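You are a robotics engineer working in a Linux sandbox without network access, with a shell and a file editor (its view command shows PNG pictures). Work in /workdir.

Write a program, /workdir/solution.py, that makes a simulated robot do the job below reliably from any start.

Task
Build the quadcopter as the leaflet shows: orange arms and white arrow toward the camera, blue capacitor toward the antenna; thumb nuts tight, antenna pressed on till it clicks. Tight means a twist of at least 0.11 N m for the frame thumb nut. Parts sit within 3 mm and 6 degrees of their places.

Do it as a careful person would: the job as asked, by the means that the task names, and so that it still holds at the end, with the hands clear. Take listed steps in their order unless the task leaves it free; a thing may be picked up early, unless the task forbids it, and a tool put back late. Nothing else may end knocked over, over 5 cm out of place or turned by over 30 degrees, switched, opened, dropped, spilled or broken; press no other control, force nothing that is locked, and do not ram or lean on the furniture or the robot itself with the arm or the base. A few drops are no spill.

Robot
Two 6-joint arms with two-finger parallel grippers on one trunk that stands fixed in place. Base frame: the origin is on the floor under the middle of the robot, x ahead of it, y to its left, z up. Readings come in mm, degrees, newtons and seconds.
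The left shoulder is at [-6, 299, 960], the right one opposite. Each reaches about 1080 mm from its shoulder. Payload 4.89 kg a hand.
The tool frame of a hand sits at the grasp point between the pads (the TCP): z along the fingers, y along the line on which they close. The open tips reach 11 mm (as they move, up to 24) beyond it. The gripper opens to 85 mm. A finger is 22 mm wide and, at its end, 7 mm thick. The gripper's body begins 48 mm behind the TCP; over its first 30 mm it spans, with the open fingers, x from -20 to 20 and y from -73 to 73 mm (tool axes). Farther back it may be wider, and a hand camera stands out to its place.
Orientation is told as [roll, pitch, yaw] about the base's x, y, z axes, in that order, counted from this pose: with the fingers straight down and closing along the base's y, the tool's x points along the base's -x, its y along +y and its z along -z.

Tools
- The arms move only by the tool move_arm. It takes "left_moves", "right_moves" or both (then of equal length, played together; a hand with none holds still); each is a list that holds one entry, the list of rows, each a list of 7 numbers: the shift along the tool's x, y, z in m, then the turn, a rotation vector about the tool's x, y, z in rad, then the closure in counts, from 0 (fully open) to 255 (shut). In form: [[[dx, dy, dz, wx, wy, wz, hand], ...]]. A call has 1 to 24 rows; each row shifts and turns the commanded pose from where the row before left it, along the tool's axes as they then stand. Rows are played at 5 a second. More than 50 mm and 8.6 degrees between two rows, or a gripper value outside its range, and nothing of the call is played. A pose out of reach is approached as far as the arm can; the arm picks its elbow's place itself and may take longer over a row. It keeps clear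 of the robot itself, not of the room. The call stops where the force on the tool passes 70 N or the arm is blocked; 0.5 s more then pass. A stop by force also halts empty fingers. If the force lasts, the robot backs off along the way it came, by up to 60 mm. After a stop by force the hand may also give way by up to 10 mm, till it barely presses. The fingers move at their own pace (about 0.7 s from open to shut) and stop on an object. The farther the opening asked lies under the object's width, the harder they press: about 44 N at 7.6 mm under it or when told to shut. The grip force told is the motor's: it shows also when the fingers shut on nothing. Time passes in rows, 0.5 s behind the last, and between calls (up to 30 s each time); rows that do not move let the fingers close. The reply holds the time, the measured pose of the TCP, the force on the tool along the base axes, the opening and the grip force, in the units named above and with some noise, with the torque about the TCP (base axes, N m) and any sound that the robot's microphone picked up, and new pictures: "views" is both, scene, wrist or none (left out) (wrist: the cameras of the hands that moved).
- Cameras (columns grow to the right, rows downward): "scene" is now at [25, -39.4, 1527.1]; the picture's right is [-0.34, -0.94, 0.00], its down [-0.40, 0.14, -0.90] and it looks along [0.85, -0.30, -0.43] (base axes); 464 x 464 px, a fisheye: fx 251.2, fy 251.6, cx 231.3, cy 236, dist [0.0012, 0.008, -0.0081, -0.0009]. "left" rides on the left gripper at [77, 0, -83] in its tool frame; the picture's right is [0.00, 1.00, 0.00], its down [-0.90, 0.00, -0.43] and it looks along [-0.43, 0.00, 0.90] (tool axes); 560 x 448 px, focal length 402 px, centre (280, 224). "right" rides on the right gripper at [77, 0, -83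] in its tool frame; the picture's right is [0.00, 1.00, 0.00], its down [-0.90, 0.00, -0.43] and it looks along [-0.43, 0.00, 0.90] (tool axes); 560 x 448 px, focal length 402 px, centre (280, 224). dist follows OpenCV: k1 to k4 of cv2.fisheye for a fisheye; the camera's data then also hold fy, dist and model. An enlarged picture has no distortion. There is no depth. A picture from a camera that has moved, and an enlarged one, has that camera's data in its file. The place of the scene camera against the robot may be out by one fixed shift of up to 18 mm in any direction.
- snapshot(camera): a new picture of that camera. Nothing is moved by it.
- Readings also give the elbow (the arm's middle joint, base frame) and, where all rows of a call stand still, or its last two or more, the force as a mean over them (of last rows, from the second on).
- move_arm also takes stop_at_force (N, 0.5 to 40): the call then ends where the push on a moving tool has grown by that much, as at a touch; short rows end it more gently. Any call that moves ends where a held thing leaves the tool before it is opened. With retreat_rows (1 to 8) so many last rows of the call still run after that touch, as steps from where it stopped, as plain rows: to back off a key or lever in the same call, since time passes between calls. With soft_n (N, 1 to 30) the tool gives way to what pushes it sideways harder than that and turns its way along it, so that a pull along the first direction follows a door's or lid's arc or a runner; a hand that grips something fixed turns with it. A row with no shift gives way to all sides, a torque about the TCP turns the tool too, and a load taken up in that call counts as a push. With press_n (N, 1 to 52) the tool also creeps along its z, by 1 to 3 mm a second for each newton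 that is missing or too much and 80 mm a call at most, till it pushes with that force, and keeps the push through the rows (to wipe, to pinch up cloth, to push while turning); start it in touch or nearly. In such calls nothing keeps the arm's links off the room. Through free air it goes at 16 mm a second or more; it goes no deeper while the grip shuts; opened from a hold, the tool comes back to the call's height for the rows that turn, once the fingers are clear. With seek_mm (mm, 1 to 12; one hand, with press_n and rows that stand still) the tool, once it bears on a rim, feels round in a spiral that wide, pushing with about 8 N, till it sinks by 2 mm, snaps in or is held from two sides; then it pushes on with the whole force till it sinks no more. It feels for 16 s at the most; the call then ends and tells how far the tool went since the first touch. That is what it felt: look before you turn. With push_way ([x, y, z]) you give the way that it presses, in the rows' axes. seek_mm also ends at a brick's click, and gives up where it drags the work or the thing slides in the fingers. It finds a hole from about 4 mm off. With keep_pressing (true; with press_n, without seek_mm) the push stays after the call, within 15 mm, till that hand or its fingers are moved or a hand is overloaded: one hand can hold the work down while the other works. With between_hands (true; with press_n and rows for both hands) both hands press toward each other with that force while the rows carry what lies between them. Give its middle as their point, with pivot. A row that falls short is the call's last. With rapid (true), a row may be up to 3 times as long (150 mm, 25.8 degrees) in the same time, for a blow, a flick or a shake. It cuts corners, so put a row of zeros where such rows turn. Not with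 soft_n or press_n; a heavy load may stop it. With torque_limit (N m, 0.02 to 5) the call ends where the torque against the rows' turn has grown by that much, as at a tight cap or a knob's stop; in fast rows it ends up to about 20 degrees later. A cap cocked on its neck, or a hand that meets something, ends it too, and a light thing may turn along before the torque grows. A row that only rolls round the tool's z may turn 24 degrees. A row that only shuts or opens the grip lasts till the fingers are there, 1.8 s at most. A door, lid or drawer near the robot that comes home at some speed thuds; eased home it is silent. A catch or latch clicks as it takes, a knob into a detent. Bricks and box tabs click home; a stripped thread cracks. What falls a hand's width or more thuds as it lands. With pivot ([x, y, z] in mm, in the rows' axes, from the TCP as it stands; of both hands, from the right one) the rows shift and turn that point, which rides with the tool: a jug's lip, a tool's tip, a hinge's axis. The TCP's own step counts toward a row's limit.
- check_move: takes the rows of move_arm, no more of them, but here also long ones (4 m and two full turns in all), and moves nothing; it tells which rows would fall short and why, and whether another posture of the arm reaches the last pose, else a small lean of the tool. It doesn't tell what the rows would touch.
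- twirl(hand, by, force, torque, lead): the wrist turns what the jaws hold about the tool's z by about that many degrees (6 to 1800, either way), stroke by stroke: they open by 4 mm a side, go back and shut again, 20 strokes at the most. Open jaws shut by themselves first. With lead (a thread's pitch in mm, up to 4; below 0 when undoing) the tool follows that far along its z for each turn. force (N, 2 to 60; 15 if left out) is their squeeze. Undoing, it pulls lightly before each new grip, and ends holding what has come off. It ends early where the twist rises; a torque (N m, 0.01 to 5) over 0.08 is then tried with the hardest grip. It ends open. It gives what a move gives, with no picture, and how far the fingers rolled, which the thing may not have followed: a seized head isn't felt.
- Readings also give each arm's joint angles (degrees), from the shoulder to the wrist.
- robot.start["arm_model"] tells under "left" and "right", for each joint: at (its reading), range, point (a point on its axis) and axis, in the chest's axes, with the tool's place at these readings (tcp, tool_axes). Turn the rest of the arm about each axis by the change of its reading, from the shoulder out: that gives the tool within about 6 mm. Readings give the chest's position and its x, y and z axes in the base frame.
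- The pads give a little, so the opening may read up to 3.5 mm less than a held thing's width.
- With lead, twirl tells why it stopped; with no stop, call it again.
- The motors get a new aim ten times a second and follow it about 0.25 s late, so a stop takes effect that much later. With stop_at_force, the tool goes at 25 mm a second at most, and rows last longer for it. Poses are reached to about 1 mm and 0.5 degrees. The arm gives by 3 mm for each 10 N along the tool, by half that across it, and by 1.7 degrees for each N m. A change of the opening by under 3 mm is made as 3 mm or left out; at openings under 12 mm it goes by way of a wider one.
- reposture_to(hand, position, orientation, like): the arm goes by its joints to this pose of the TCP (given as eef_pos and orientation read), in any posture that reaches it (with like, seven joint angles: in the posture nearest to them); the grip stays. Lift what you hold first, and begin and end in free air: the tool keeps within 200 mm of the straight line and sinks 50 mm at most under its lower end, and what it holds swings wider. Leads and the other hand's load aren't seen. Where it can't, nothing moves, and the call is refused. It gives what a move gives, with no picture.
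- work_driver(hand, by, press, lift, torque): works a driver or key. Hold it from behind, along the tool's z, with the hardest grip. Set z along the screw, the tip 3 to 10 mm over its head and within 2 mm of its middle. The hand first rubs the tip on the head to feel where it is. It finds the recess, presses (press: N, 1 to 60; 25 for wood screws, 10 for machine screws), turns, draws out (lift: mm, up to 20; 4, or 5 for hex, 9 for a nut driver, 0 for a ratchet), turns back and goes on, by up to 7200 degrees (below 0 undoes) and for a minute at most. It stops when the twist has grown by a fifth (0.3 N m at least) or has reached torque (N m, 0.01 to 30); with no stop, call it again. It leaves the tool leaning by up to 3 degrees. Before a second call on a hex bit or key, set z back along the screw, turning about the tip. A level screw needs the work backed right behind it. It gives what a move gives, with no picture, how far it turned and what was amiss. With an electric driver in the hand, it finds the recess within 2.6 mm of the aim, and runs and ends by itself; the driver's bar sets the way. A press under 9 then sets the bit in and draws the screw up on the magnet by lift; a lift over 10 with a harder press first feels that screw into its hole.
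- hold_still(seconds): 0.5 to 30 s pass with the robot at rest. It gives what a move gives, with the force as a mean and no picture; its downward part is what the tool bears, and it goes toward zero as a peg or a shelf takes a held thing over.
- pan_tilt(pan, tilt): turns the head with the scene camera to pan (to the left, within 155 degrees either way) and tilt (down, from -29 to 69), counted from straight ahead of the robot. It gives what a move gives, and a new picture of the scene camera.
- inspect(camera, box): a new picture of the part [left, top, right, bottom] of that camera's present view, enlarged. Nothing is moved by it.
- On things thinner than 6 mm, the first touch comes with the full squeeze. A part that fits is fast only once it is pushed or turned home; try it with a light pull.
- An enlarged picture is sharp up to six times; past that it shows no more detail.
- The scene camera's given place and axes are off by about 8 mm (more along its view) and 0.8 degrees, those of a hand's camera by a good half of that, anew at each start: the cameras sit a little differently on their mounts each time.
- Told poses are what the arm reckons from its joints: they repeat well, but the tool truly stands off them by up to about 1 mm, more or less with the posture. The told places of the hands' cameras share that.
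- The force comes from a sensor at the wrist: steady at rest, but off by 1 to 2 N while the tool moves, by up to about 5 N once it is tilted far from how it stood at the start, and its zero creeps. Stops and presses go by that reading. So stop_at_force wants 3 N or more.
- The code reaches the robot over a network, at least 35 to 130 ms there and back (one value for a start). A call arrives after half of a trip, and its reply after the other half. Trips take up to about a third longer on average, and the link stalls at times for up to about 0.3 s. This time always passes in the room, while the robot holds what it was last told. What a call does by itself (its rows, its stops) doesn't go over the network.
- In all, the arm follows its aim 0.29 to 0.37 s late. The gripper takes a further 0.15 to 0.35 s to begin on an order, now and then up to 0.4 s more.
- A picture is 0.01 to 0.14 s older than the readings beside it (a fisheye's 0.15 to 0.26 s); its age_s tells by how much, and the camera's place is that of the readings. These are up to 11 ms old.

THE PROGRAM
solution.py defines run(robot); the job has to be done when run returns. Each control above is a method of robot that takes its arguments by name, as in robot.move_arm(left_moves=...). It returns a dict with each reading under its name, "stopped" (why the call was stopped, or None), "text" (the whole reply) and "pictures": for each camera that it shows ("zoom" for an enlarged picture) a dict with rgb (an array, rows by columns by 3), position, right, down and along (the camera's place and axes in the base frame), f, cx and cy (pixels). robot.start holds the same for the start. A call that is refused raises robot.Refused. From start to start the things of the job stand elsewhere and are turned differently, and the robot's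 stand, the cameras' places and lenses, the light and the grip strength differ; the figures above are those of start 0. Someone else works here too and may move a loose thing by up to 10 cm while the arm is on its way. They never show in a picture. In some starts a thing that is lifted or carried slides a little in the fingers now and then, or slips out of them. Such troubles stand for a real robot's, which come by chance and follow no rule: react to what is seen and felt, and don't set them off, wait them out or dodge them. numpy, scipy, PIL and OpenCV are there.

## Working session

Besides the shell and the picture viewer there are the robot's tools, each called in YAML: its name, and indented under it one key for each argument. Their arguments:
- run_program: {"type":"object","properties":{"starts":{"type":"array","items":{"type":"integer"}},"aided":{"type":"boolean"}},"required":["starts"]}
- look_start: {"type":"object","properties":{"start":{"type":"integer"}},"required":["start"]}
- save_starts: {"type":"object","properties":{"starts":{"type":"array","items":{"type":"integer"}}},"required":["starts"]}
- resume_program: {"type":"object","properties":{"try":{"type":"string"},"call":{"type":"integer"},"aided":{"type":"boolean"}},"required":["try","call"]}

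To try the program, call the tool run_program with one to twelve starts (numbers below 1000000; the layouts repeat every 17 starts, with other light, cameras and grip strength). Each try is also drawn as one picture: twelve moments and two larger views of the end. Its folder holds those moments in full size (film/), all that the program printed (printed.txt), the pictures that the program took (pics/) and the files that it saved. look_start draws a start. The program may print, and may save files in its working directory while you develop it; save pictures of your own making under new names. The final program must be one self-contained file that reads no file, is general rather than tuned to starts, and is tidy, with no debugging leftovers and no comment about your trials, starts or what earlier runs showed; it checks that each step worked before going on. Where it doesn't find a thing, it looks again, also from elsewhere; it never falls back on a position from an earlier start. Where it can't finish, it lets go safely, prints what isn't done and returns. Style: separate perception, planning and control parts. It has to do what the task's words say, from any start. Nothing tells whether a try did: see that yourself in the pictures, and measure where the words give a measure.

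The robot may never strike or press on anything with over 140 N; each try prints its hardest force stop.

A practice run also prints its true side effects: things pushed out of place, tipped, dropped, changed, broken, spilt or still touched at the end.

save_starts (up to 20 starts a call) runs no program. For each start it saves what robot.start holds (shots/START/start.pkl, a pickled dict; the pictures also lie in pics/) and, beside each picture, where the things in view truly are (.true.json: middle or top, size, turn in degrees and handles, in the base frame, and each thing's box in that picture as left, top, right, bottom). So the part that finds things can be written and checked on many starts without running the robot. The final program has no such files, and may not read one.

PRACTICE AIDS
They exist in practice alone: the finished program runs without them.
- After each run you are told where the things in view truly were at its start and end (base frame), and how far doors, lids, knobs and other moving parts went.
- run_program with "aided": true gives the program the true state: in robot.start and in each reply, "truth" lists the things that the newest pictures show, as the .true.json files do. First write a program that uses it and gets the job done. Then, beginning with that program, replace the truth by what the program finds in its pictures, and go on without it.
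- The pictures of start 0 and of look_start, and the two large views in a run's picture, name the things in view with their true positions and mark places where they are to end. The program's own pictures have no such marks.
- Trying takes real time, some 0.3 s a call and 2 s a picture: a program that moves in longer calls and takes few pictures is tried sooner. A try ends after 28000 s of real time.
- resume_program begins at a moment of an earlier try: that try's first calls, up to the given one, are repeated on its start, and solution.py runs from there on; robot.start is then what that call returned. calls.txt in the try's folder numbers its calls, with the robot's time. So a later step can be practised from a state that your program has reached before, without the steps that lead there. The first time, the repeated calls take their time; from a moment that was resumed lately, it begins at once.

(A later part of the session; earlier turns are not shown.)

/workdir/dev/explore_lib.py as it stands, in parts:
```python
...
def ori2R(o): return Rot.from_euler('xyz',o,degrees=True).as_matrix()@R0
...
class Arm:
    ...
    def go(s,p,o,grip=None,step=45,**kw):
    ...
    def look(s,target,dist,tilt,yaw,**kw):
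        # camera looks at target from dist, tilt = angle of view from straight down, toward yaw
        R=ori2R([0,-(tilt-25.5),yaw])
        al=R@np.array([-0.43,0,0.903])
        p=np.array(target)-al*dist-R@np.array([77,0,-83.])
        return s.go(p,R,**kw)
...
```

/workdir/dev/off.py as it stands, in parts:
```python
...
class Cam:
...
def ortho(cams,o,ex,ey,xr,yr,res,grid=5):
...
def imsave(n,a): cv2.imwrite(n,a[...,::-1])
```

View /workdir/pics/a.png

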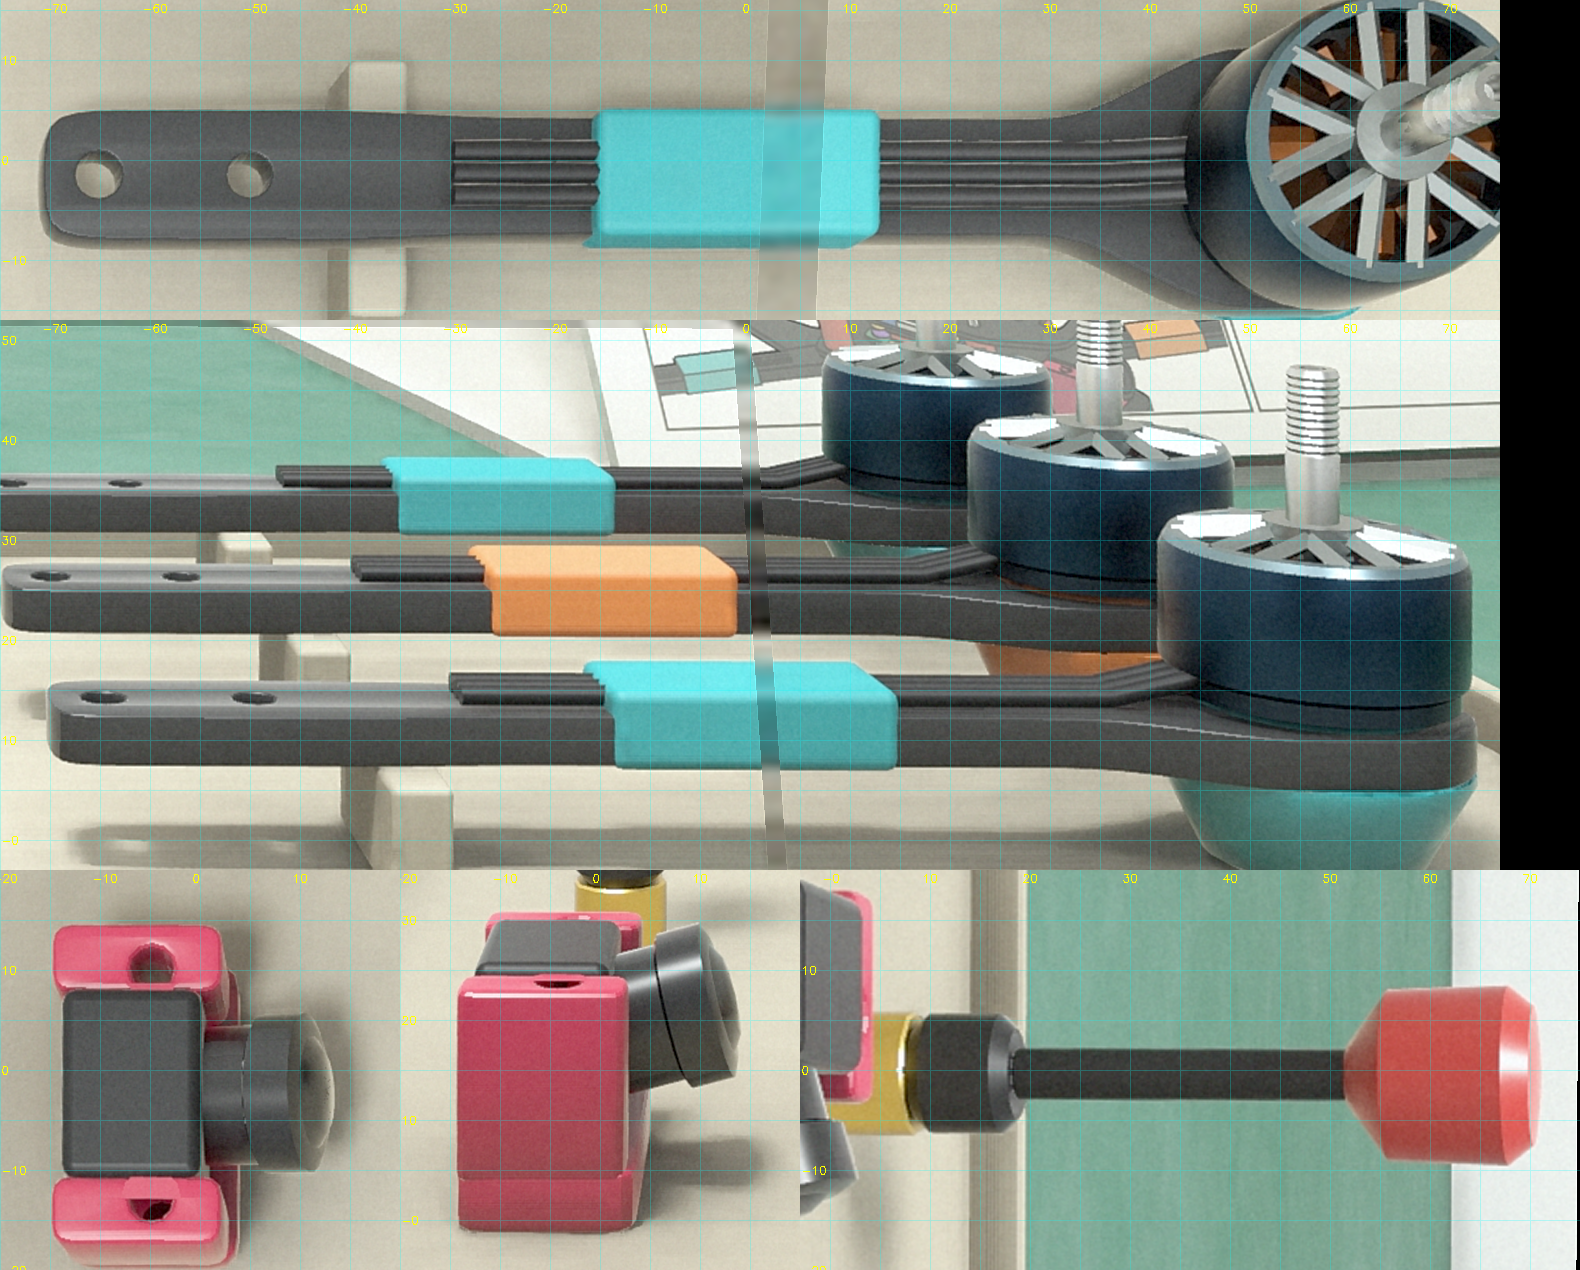

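```bash
cd /workdir
python3 - <<'E'
import pickle,numpy as np,glob,cv2,json
D=pickle.load(open('runs/006_start0/data.pkl','rb'))
def mat(im):
    im=im.reshape(-1,3).astype(float); m=(im[:,1]>1.2*im[:,0])&(im[:,1]>1.05*im[:,2])&(im[:,1]>50)
    return np.median(im[m],0) if m.sum()>500 else np.ones(3)
for i in [0,1,2,3,4,5,6,9,10,11,48,56,58,61]:
    m=mat(D[i]['pic']['rgb']); print(i,m,np.round(m/m[1],3),D[i]['pic']['rgb'].mean().round())
from PIL import Image
for s in range(17):
    d=glob.glob(f'runs/00[45]_start{s}')[0]; o=[]
    for c in ('left','right'):
        f=sorted(glob.glob(d+f'/pics/*_{c}.png'))[1]; m=mat(np.array(Image.open(f))); o+=[m,np.round(m/m[1],2)]
    print(s,*o)
E
cat dev/explore_lib.py > solution.py; cat >> solution.py <<'E'
def run(robot):
    R=Arm(robot,'right')
    def st(r,tag): print(tag,r['time'],r['right_eef_pos'],r['right_orientation'],r['right_force'],r['right_gripper_width'],r['stopped'])
    def mv(rows,**k): return robot.move_arm(right_moves=[rows],**k)
    r=R.go([760,-330,800],[0,0,0]); st(r,'arr')
    for i in range(2): st(robot.hold_still(seconds=0.5),'hold')
    for i in range(10): r=mv([[0.0003,0,0,0,0,0,0]])
    st(r,'10 x 0.3'); 
    D=[]
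    for g in [0,40,80,120,160,200,220,255]:
        r=mv([[0,0,0,0,0,0,g]]+[[0,0,0,0,0,0,g]]*3,views='wrist'); st(r,'g%d'%g); D.append((g,r))
        r=mv([[0,0,0.004,0,0,0,g]]*14,stop_at_force=4); st(r,' touch'); 
        if g==0: print(r['text'])
        r=robot.hold_still(seconds=0.5); st(r,' hold')
        z=r['right_eef_pos'][2]
        r=mv([[0,0,(z-780)/1000,0,0,0,g]]); st(r,' up')
    pickle.dump(D,open('fingers.pkl','wb'))
    r=mv([[0,0,-0.04,0,0,0,0]]*2)
    print(robot.check_move(right_moves=[[[-0.4,0,0,0,0,0,0]]]))
    D=[]
    R.p=np.array(r['right_eef_pos']); R.R=ori2R(r['right_orientation'])
    def shot(tg):
        robot.hold_still(seconds=0.5)
        p=robot.snapshot(camera='right')['pictures']['right']; D.append(p)
        for t,s in tg:
            d=np.array(t)-p['position']; z=d@p['along']; u=p['cx']+p['f']*(d@p['right'])/z; v=p['cy']+p['f']*(d@p['down'])/z
            w=max(94,p['f']*s/z); h=w*0.8
            u=np.clip(u,w/2,560-w/2); v=np.clip(v,h/2,448-h/2)
            D.append(robot.inspect(camera='right',box=[int(u-w/2),int(v-h/2),int(u+w/2),int(v+h/2)])['pictures']['zoom'])
    R.go([650,-400,900],[0,0,0])
    R.look([850,-500,755],330,80,0); shot([([885,-487,749],75),([791,-475,750],30),([761,-511,758],45),([908,-290,767],100)])
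    R.look([790,-690,765],260,82,0); shot([([781,-703,770],100),([736,-604,754],45)])
    R.look([900,-248,765],330,84,0); shot([([919,-310,760],70),([908,-248,770],80),([897,-186,760],70)])
    R.look([910,-490,750],200,22,0); shot([([885,-487,749],70),([943,-493,748],55)])
    pickle.dump(D,open('side.pkl','wb'))
E
```

```text
0 [ 99. 133. 105.] [0.744 1.    0.789] 104.0
1 [ 96. 129. 102.] [0.744 1.    0.791] 81.0
2 [ 77. 104.  82.] [0.74  1.    0.788] 64.0
3 [ 93. 125.  99.] [0.744 1.    0.792] 82.0
4 [ 90. 122.  96.] [0.738 1.    0.787] 93.0
5 [ 96. 133. 104.] [0.722 1.    0.782] 80.0
6 [ 88. 123.  96.] [0.715 1.    0.78 ] 69.0
9 [108. 151. 118.] [0.715 1.    0.781] 96.0
10 [103. 145. 113.] [0.71  1.    0.779] 84.0
11 [ 99. 137. 107.] [0.723 1.    0.781] 89.0
48 [ 77. 106.  83.] [0.726 1.    0.783] 96.0
56 [ 84. 115.  90.] [0.73  1.    0.783] 96.0
58 [ 95. 129. 102.] [0.736 1.    0.791] 124.0
61 [ 84. 117.  91.] [0.718 1.    0.778] 87.0
0 [ 74. 117.  97.] [0.63 1.   0.83] [ 81. 110.  87.] [0.74 1.   0.79]
1 [ 74. 108.  84.] [0.69 1.   0.78] [ 80. 117.  92.] [0.68 1.   0.79]
2 [ 80. 123. 107.] [0.65 1.   0.87] [ 80. 123. 109.] [0.65 1.   0.89]
3 [ 73. 118.  99.] [0.62 1.   0.84] [70. 98. 76.] [0.71 1.   0.78]
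4 [ 81. 122.  99.] [0.66 1.   0.81] [ 66. 103.  84.] [0.64 1.   0.82]
5 [ 71. 108.  88.] [0.66 1.   0.81] [ 71. 105.  87.] [0.68 1.   0.83]
6 [ 82. 123.  96.] [0.67 1.   0.78] [ 75. 105.  78.] [0.71 1.   0.74]
7 [ 94. 140. 116.] [0.67 1.   0.83] [ 72. 103.  84.] [0.7  1.   0.82]
8 [ 71. 112.  94.] [0.63 1.   0.84] [ 85. 128. 106.] [0.66 1.   0.83]
9 [ 75. 113.  94.] [0.66 1.   0.83] [66. 95. 77.] [0.69 1.   0.81]
10 [ 80. 117.  90.] [0.68 1.   0.77] [ 72. 104.  80.] [0.69 1.   0.77]
11 [ 72. 114. 102.] [0.63 1.   0.89] [ 67. 106.  96.] [0.63 1.   0.91]
12 [ 70. 109.  91.] [0.64 1.   0.83] [ 61. 100.  85.] [0.61 1.   0.85]
13 [ 89. 130. 106.] [0.68 1.   0.82] [ 67. 102.  85.] [0.66 1.   0.83]
14 [106. 148. 115.] [0.72 1.   0.78] [ 87. 123. 101.] [0.71 1.   0.82]
15 [ 90. 140. 115.] [0.64 1.   0.82] [ 73. 107.  85.] [0.68 1.   0.79]
16 [ 77. 115.  95.] [0.67 1.   0.83] [ 71. 107.  91.] [0.66 1.   0.85]
```

run_program:
  starts: [0]

```text
start 0: the program ran to its end; ended at 80 s after 71 calls; force stops 0; side effects: none; picture: runs/007_start0/film.png
truly, at the start (base frame, mm): bottom plate middle [908.0, -248.0, 767.0], turned 100.0 degrees; orange motor arm middle [727.0, 145.0, 763.0], turned 55.0 degrees; standoff middle [761.0, -511.0, 758.0], turned 23.0 degrees; orange motor arm middle [883.0, -1.0, 769.0], turned -91.0 degrees; standoff middle [860.0, -616.0, 758.0], turned 143.0 degrees; teal motor arm middle [833.0, 0.0, 769.0], turned -91.0 degrees; standoff middle [736.0, -604.0, 754.0], turned 167.0 degrees; teal motor arm middle [933.0, -2.0, 769.0], turned -91.0 degrees; standoff middle [802.0, -575.0, 758.0], turned 1.0 degrees; clamp plate middle [781.0, -703.0, 770.0], turned -147.0 degrees; speed controller board middle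 [885.0, -487.0, 749.0], turned -90.0 degrees; nose camera middle [811.0, 126.0, 757.0], turned -91.0 degrees; top plate middle [866.0, -691.0, 755.0], turned -2.0 degrees; frame thumb nut middle [791.0, -475.0, 750.0], turned -90.0 degrees; frame thumb nut middle [897.0, -588.0, 750.0], turned 162.0 degrees; tail antenna middle [897.0, 129.0, 780.0], turned -91.0 degrees
truly, at the end (base frame, mm): bottom plate middle [908.0, -248.0, 767.0], turned 100.0 degrees; orange motor arm middle [727.0, 145.0, 763.0], turned 55.0 degrees; orange motor arm middle [883.0, -1.0, 769.0], turned -91.0 degrees; standoff middle [860.0, -616.0, 758.0], turned 143.0 degrees; teal motor arm middle [833.0, 0.0, 769.0], turned -91.0 degrees; teal motor arm middle [933.0, -2.0, 769.0], turned -91.0 degrees; speed controller board middle [885.0, -487.0, 749.0], turned -90.0 degrees; flight controller board middle [943.0, -493.0, 748.0], turned -90.0 degrees; nose camera middle [811.0, 126.0, 757.0], turned -91.0 degrees; frame thumb nut middle [1038.0, -538.0, 746.0], turned 71.0 degrees; frame thumb nut middle [897.0, -588.0, 750.0], turned 162.0 degrees; frame thumb nut middle [985.0, -580.0, 746.0], turned -124.0 degrees; tail antenna middle [897.0, 129.0, 780.0], turned -91.0 degrees; plate tray middle [861.0, -585.0, 748.0], turned -90.0 degrees; quadcopter leaflet middle [1135.0, -231.0, 873.0], turned -81.0 degrees; arm tray middle [851.0, 37.0, 747.0], turned -91.0 degrees
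 the commanded pose now lies on the row's line, as far along as the tool got
 hold 37.3 [757.0, -329.9, 761.9] [0.0, -0.1, -0.1] [0.3, 0.6, -0.3] 45.2 None
 up 38.2 [757.2, -329.8, 780.1] [0.0, -0.2, -0.1] [0.5, 0.3, 0.1] 45.2 None
g160 40.1 [757.2, -329.7, 780.0] [0.0, -0.1, -0.1] [0.5, 0.6, -0.2] 32.5 None
 touch 42.0 [757.3, -329.8, 763.6] [0.0, -0.1, -0.1] [0.1, 0.7, 1.0] 32.5 stopped in row 6 (right hand): the force on the tool changed by as much as was asked; the commanded pose now lies on the row's line, as far along as the tool got
 hold 43.1 [757.4, -329.8, 763.6] [0.0, -0.1, -0.1] [0.0, 0.4, 0.5] 32.5 None
 up 43.9 [757.1, -329.9, 779.7] [0.0, -0.1, -0.1] [0.2, 0.2, -1.0] 32.5 None
g200 45.8 [757.1, -329.9, 779.9] [0.0, -0.1, -0.1] [0.2, 0.7, -0.7] 18.5 None
 touch 47.7 [756.7, -329.6, 764.4] [0.0, -0.1, -0.1] [-0.1, 0.5, 0.4] 18.5 stopped in row 6 (right hand): the force on the tool changed by as much as was asked; the commanded pose now lies on the row's line, as far along as the tool got
 hold 48.8 [756.8, -329.6, 764.5] [0.0, -0.1, -0.1] [0.1, 0.6, -0.2] 18.5 None
 up 49.6 [756.9, -329.8, 779.3] [0.0, -0.1, -0.1] [0.2, 0.2, -0.3] 18.5 None
g220 51.3 [756.9, -329.6, 779.5] [0.0, -0.2, -0.1] [0.4, 0.3, -0.5] 11.2 None
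 touch 53.2 [757.0, -329.6, 764.5] [0.0, -0.1, -0.1] [0.3, 0.3, 1.1] 11.2 stopped in row 6 (right hand): the force on the tool changed by as much as was asked; the commanded pose now lies on the row's line, as far along as the tool got
 hold 54.3 [757.0, -329.6, 764.6] [0.0, -0.1, -0.1] [0.3, 0.1, 0.6] 11.2 None
 up 55.2 [756.5, -329.7, 779.3] [0.0, -0.2, -0.1] [0.4, 0.6, -0.4] 11.2 None
g255 57.1 [756.5, -329.7, 779.5] [0.0, -0.2, -0.1] [0.5, 0.6, -0.2] 0.0 None
 touch 58.9 [757.4, -330.0, 764.1] [0.0, -0.1, -0.1] [0.0, -0.1, 1.3] 0.0 stopped in row 6 (right hand): the force on the tool changed by as much as was asked; the commanded pose now lies on the row's line, as far along as the tool got
 hold 60.0 [757.5, -330.0, 764.1] [0.0, -0.2, -0.1] [0.6, -0.3, 0.2] 0.0 None
 up 60.9 [757.3, -330.1, 779.4] [0.0, -0.2, -0.1] [0.8, 0.0, -0.4] 0.0 None
{'stopped': None, 'text': 'right hand would fall short: row 1 (row 1: joint 3 at its end (1 is at the shoulder); short by 186.0 mm and 0.0 degrees; no clear posture reaches the last pose from here)', 'right hand would fall short': 'row 1 (row 1: joint 3 at its end (1 is at the shoulder); short by 186.0 mm and 0.0 degrees; no clear posture reaches the last pose from here)', 'pictures': {}}
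```

```bash
cd /workdir && cat runs/007_start0/printed.txt | cut -c1-700 | grep -v "^left\|^chest\|^head"
```

```text
arr 2.4 [760.2, -329.9, 799.5] [0.0, 0.1, -0.1] [-0.5, -0.1, 0.1] 85.2 None
hold 3.5 [760.0, -330.0, 800.0] [0.0, -0.1, -0.1] [0.0, 0.0, 0.1] 85.2 None
hold 4.6 [760.0, -330.0, 800.0] [0.0, -0.1, -0.1] [0.1, -0.1, 0.0] 85.2 None
10 x 0.3 13.4 [756.8, -329.9, 800.3] [0.0, -0.1, -0.1] [0.4, 0.0, 0.3] 85.2 None
g0 14.9 [756.8, -329.9, 800.1] [0.0, -0.1, -0.1] [0.4, -0.2, 0.2] 85.2 None
 touch 18.4 [756.9, -329.8, 751.0] [0.0, 0.0, -0.1] [0.5, 0.9, 2.1] 85.2 stopped in row 14 (right hand): the force on the tool changed by as much as was asked; the commanded pose now lies on the row's line, as far along as the tool got
time: 18.4
right_eef_pos: [756.9, -329.8, 751.0]
right_orientation: [0.0, 0.0, -0.1]
right_force: [0.5, 0.9, 2.1]
right_wrist_torque: [-0.16, 0.14, 0.02]
right_gripper_width: 85.2
right_grip_force: 0.5
right_joint angles: [-3.6, 45.3, 0.0, 87.5, 132.8, 90.0, -3.5]
right_elbow: [362.0, -432.0, 1259.0]
right joints allow a turn about the tool's z of: [170.0, -170.0]
stopped in row 14 (right hand): the force on the tool changed by as much as was asked; the commanded pose now lies on the row's line, as far along as the tool got
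 hold 19.5 [756.9, -329.8, 751.0] [0.0, -0.1, -0.1] [0.6, 0.7, 1.2] 85.2 None
 up 20.4 [757.6, -330.6, 780.0] [0.0, -0.1, -0.1] [0.2, 0.7, 0.1] 85.2 None
g40 22.3 [757.7, -330.5, 780.0] [0.0, -0.1, -0.1] [0.2, 1.0, 0.2] 72.5 None
 touch 24.5 [757.2, -330.0, 755.7] [0.0, -0.1, -0.1] [0.2, 0.5, 1.0] 72.5 stopped in row 8 (right hand): the force on the tool changed by as much as was asked; the commanded pose now lies on the row's line, as far along as the tool got
 hold 25.6 [757.2, -330.0, 755.7] [0.0, -0.1, -0.1] [0.3, 0.3, 0.2] 72.5 None
 up 26.5 [757.1, -330.0, 779.6] [0.0, -0.1, -0.1] [0.0, 0.3, -0.3] 72.5 None
g80 28.4 [757.0, -329.9, 779.8] [0.0, -0.1, -0.1] [0.3, 0.1, 0.1] 58.5 None
 touch 30.4 [756.9, -330.1, 759.5] [0.0, -0.1, -0.1] [-0.1, 0.2, 1.2] 58.5 stopped in row 7 (right hand): the force on the tool changed by as much as was asked; the commanded pose now lies on the row's line, as far along as the tool got
 hold 31.5 [756.9, -330.1, 759.6] [0.0, -0.1, -0.1] [0.2, -0.2, 0.6] 58.5 None
 up 32.4 [757.1, -330.1, 779.4] [0.0, -0.1, -0.1] [0.4, 0.6, -0.3] 58.5 None
g120 34.3 [757.0, -329.8, 779.7] [0.0, -0.1, -0.1] [0.3, 0.7, -0.1] 45.2 None
 touch 36.2 [757.0, -329.9, 761.9] [0.0, -0.1, -0.1] [0.2, 0.7, 0.5] 45.2 stopped in row 7 (right hand): the force on the tool changed by as much as was asked; the commanded pose now lies on the row's line, as far along as the tool got
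 hold 37.3 [757.0, -329.9, 761.9] [0.0, -0.1, -0.1] [0.3, 0.6, -0.3] 45.2 None
 up 38.2 [757.2, -329.8, 780.1] [0.0, -0.2, -0.1] [0.5, 0.3, 0.1] 45.2 None
g160 40.1 [757.2, -329.7, 780.0] [0.0, -0.1, -0.1] [0.5, 0.6, -0.2] 32.5 None
 touch 42.0 [757.3, -329.8, 763.6] [0.0, -0.1, -0.1] [0.1, 0.7, 1.0] 32.5 stopped in row 6 (right hand): the force on the tool changed by as much as was asked; the commanded pose now lies on the row's line, as far along as the tool got
 hold 43.1 [757.4, -329.8, 763.6] [0.0, -0.1, -0.1] [0.0, 0.4, 0.5] 32.5 None
 up 43.9 [757.1, -329.9, 779.7] [0.0, -0.1, -0.1] [0.2, 0.2, -1.0] 32.5 None
g200 45.8 [757.1, -329.9, 779.9] [0.0, -0.1, -0.1] [0.2, 0.7, -0.7] 18.5 None
 touch 47.7 [756.7, -329.6, 764.4] [0.0, -0.1, -0.1] [-0.1, 0.5, 0.4] 18.5 stopped in row 6 (right hand): the force on the tool changed by as much as was asked; the commanded pose now lies on the row's line, as far along as the tool got
 hold 48.8 [756.8, -329.6, 764.5] [0.0, -0.1, -0.1] [0.1, 0.6, -0.2] 18.5 None
 up 49.6 [756.9, -329.8, 779.3] [0.0, -0.1, -0.1] [0.2, 0.2, -0.3] 18.5 None
g220 51.3 [756.9, -329.6, 779.5] [0.0, -0.2, -0.1] [0.4, 0.3, -0.5] 11.2 None
 touch 53.2 [757.0, -329.6, 764.5] [0.0, -0.1, -0.1] [0.3, 0.3, 1.1] 11.2 stopped in row 6 (right hand): the force on the tool changed by as much as was asked; the commanded pose now lies on the row's line, as far along as the tool got
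 hold 54.3 [757.0, -329.6, 764.6] [0.0, -0.1, -0.1] [0.3, 0.1, 0.6] 11.2 None
 up 55.2 [756.5, -329.7, 779.3] [0.0, -0.2, -0.1] [0.4, 0.6, -0.4] 11.2 None
g255 57.1 [756.5, -329.7, 779.5] [0.0, -0.2, -0.1] [0.5, 0.6, -0.2] 0.0 None
 touch 58.9 [757.4, -330.0, 764.1] [0.0, -0.1, -0.1] [0.0, -0.1, 1.3] 0.0 stopped in row 6 (right hand): the force on the tool changed by as much as was asked; the commanded pose now lies on the row's line, as far along as the tool got
 hold 60.0 [757.5, -330.0, 764.1] [0.0, -0.2, -0.1] [0.6, -0.3, 0.2] 0.0 None
 up 60.9 [757.3, -330.1, 779.4] [0.0, -0.2, -0.1] [0.8, 0.0, -0.4] 0.0 None
{'stopped': None, 'text': 'right hand would fall short: row 1 (row 1: joint 3 at its end (1 is at the shoulder); short by 186.0 mm and 0.0 degrees; no clear posture reaches the last pose from here)', 'right hand would fall short': 'row 1 (row 1: joint 3 at its end (1 is at the shoulder); short by 186.0 mm and 0.0 degrees; no clear posture reaches the last pose from here)', 'pictures': {}}
```

```bash
cd /workdir
cat > dev/t4.py <<'E'
from off import *
D=pickle.load(open('runs/007_start0/side.pkl','rb')); x=pickle.load(open('dev/cal0.pkl','rb'))['right']
C=lambda *J:[Cam(D[j],x) for j in J]
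ex=np.array([0,-1,0.]); ez=[0,0,1]
r1=[ortho(C(1),[885-15.25,-487,744],ex,ez,(-33,33),(-4,16),0.08),ortho(C(2),[791,-475,744],ex,ez,(-12,12),(-4,16),0.08),ortho(C(3),[761,-511,744],ez,-ex,(-4,32),(-10,10),0.08)]
a=np.radians(100); bx=np.array([np.cos(a),np.sin(a),0]); by=np.array([-bx[1],bx[0],0]); o=np.array([908,-248,740])+7.9*bx-0.8*by
r2=[ortho(C(9),o,-bx,ez,(65,100),(-3,30),0.08),ortho(C(10,11),o+21*by,-bx,ez,(-45,40),(25,58),0.08)]
r3=[ortho(C(13),[885,-487-8.5,749],ex,[1,0,0],(-40,25),(-23,23),0.1),ortho(C(14),[943,-493,749],ex,[1,0,0],(-23,23),(-23,23),0.1),cv2.resize(D[6]['rgb'][::-1,::-1],(575,460))]
def hs(r):
    h=max(a.shape[0] for a in r); return np.hstack([np.pad(a,((0,h-a.shape[0]),(0,0),(0,0))) for a in r])
rows=[hs(r1),hs(r2),hs(r3)]
w=max(r.shape[1] for r in rows)
imsave('pics/a.png',np.vstack([np.pad(r,((0,0),(0,w-r.shape[1]),(0,0))) for r in rows]))
E
python3 dev/t4.py
```

```text
(no output)
```

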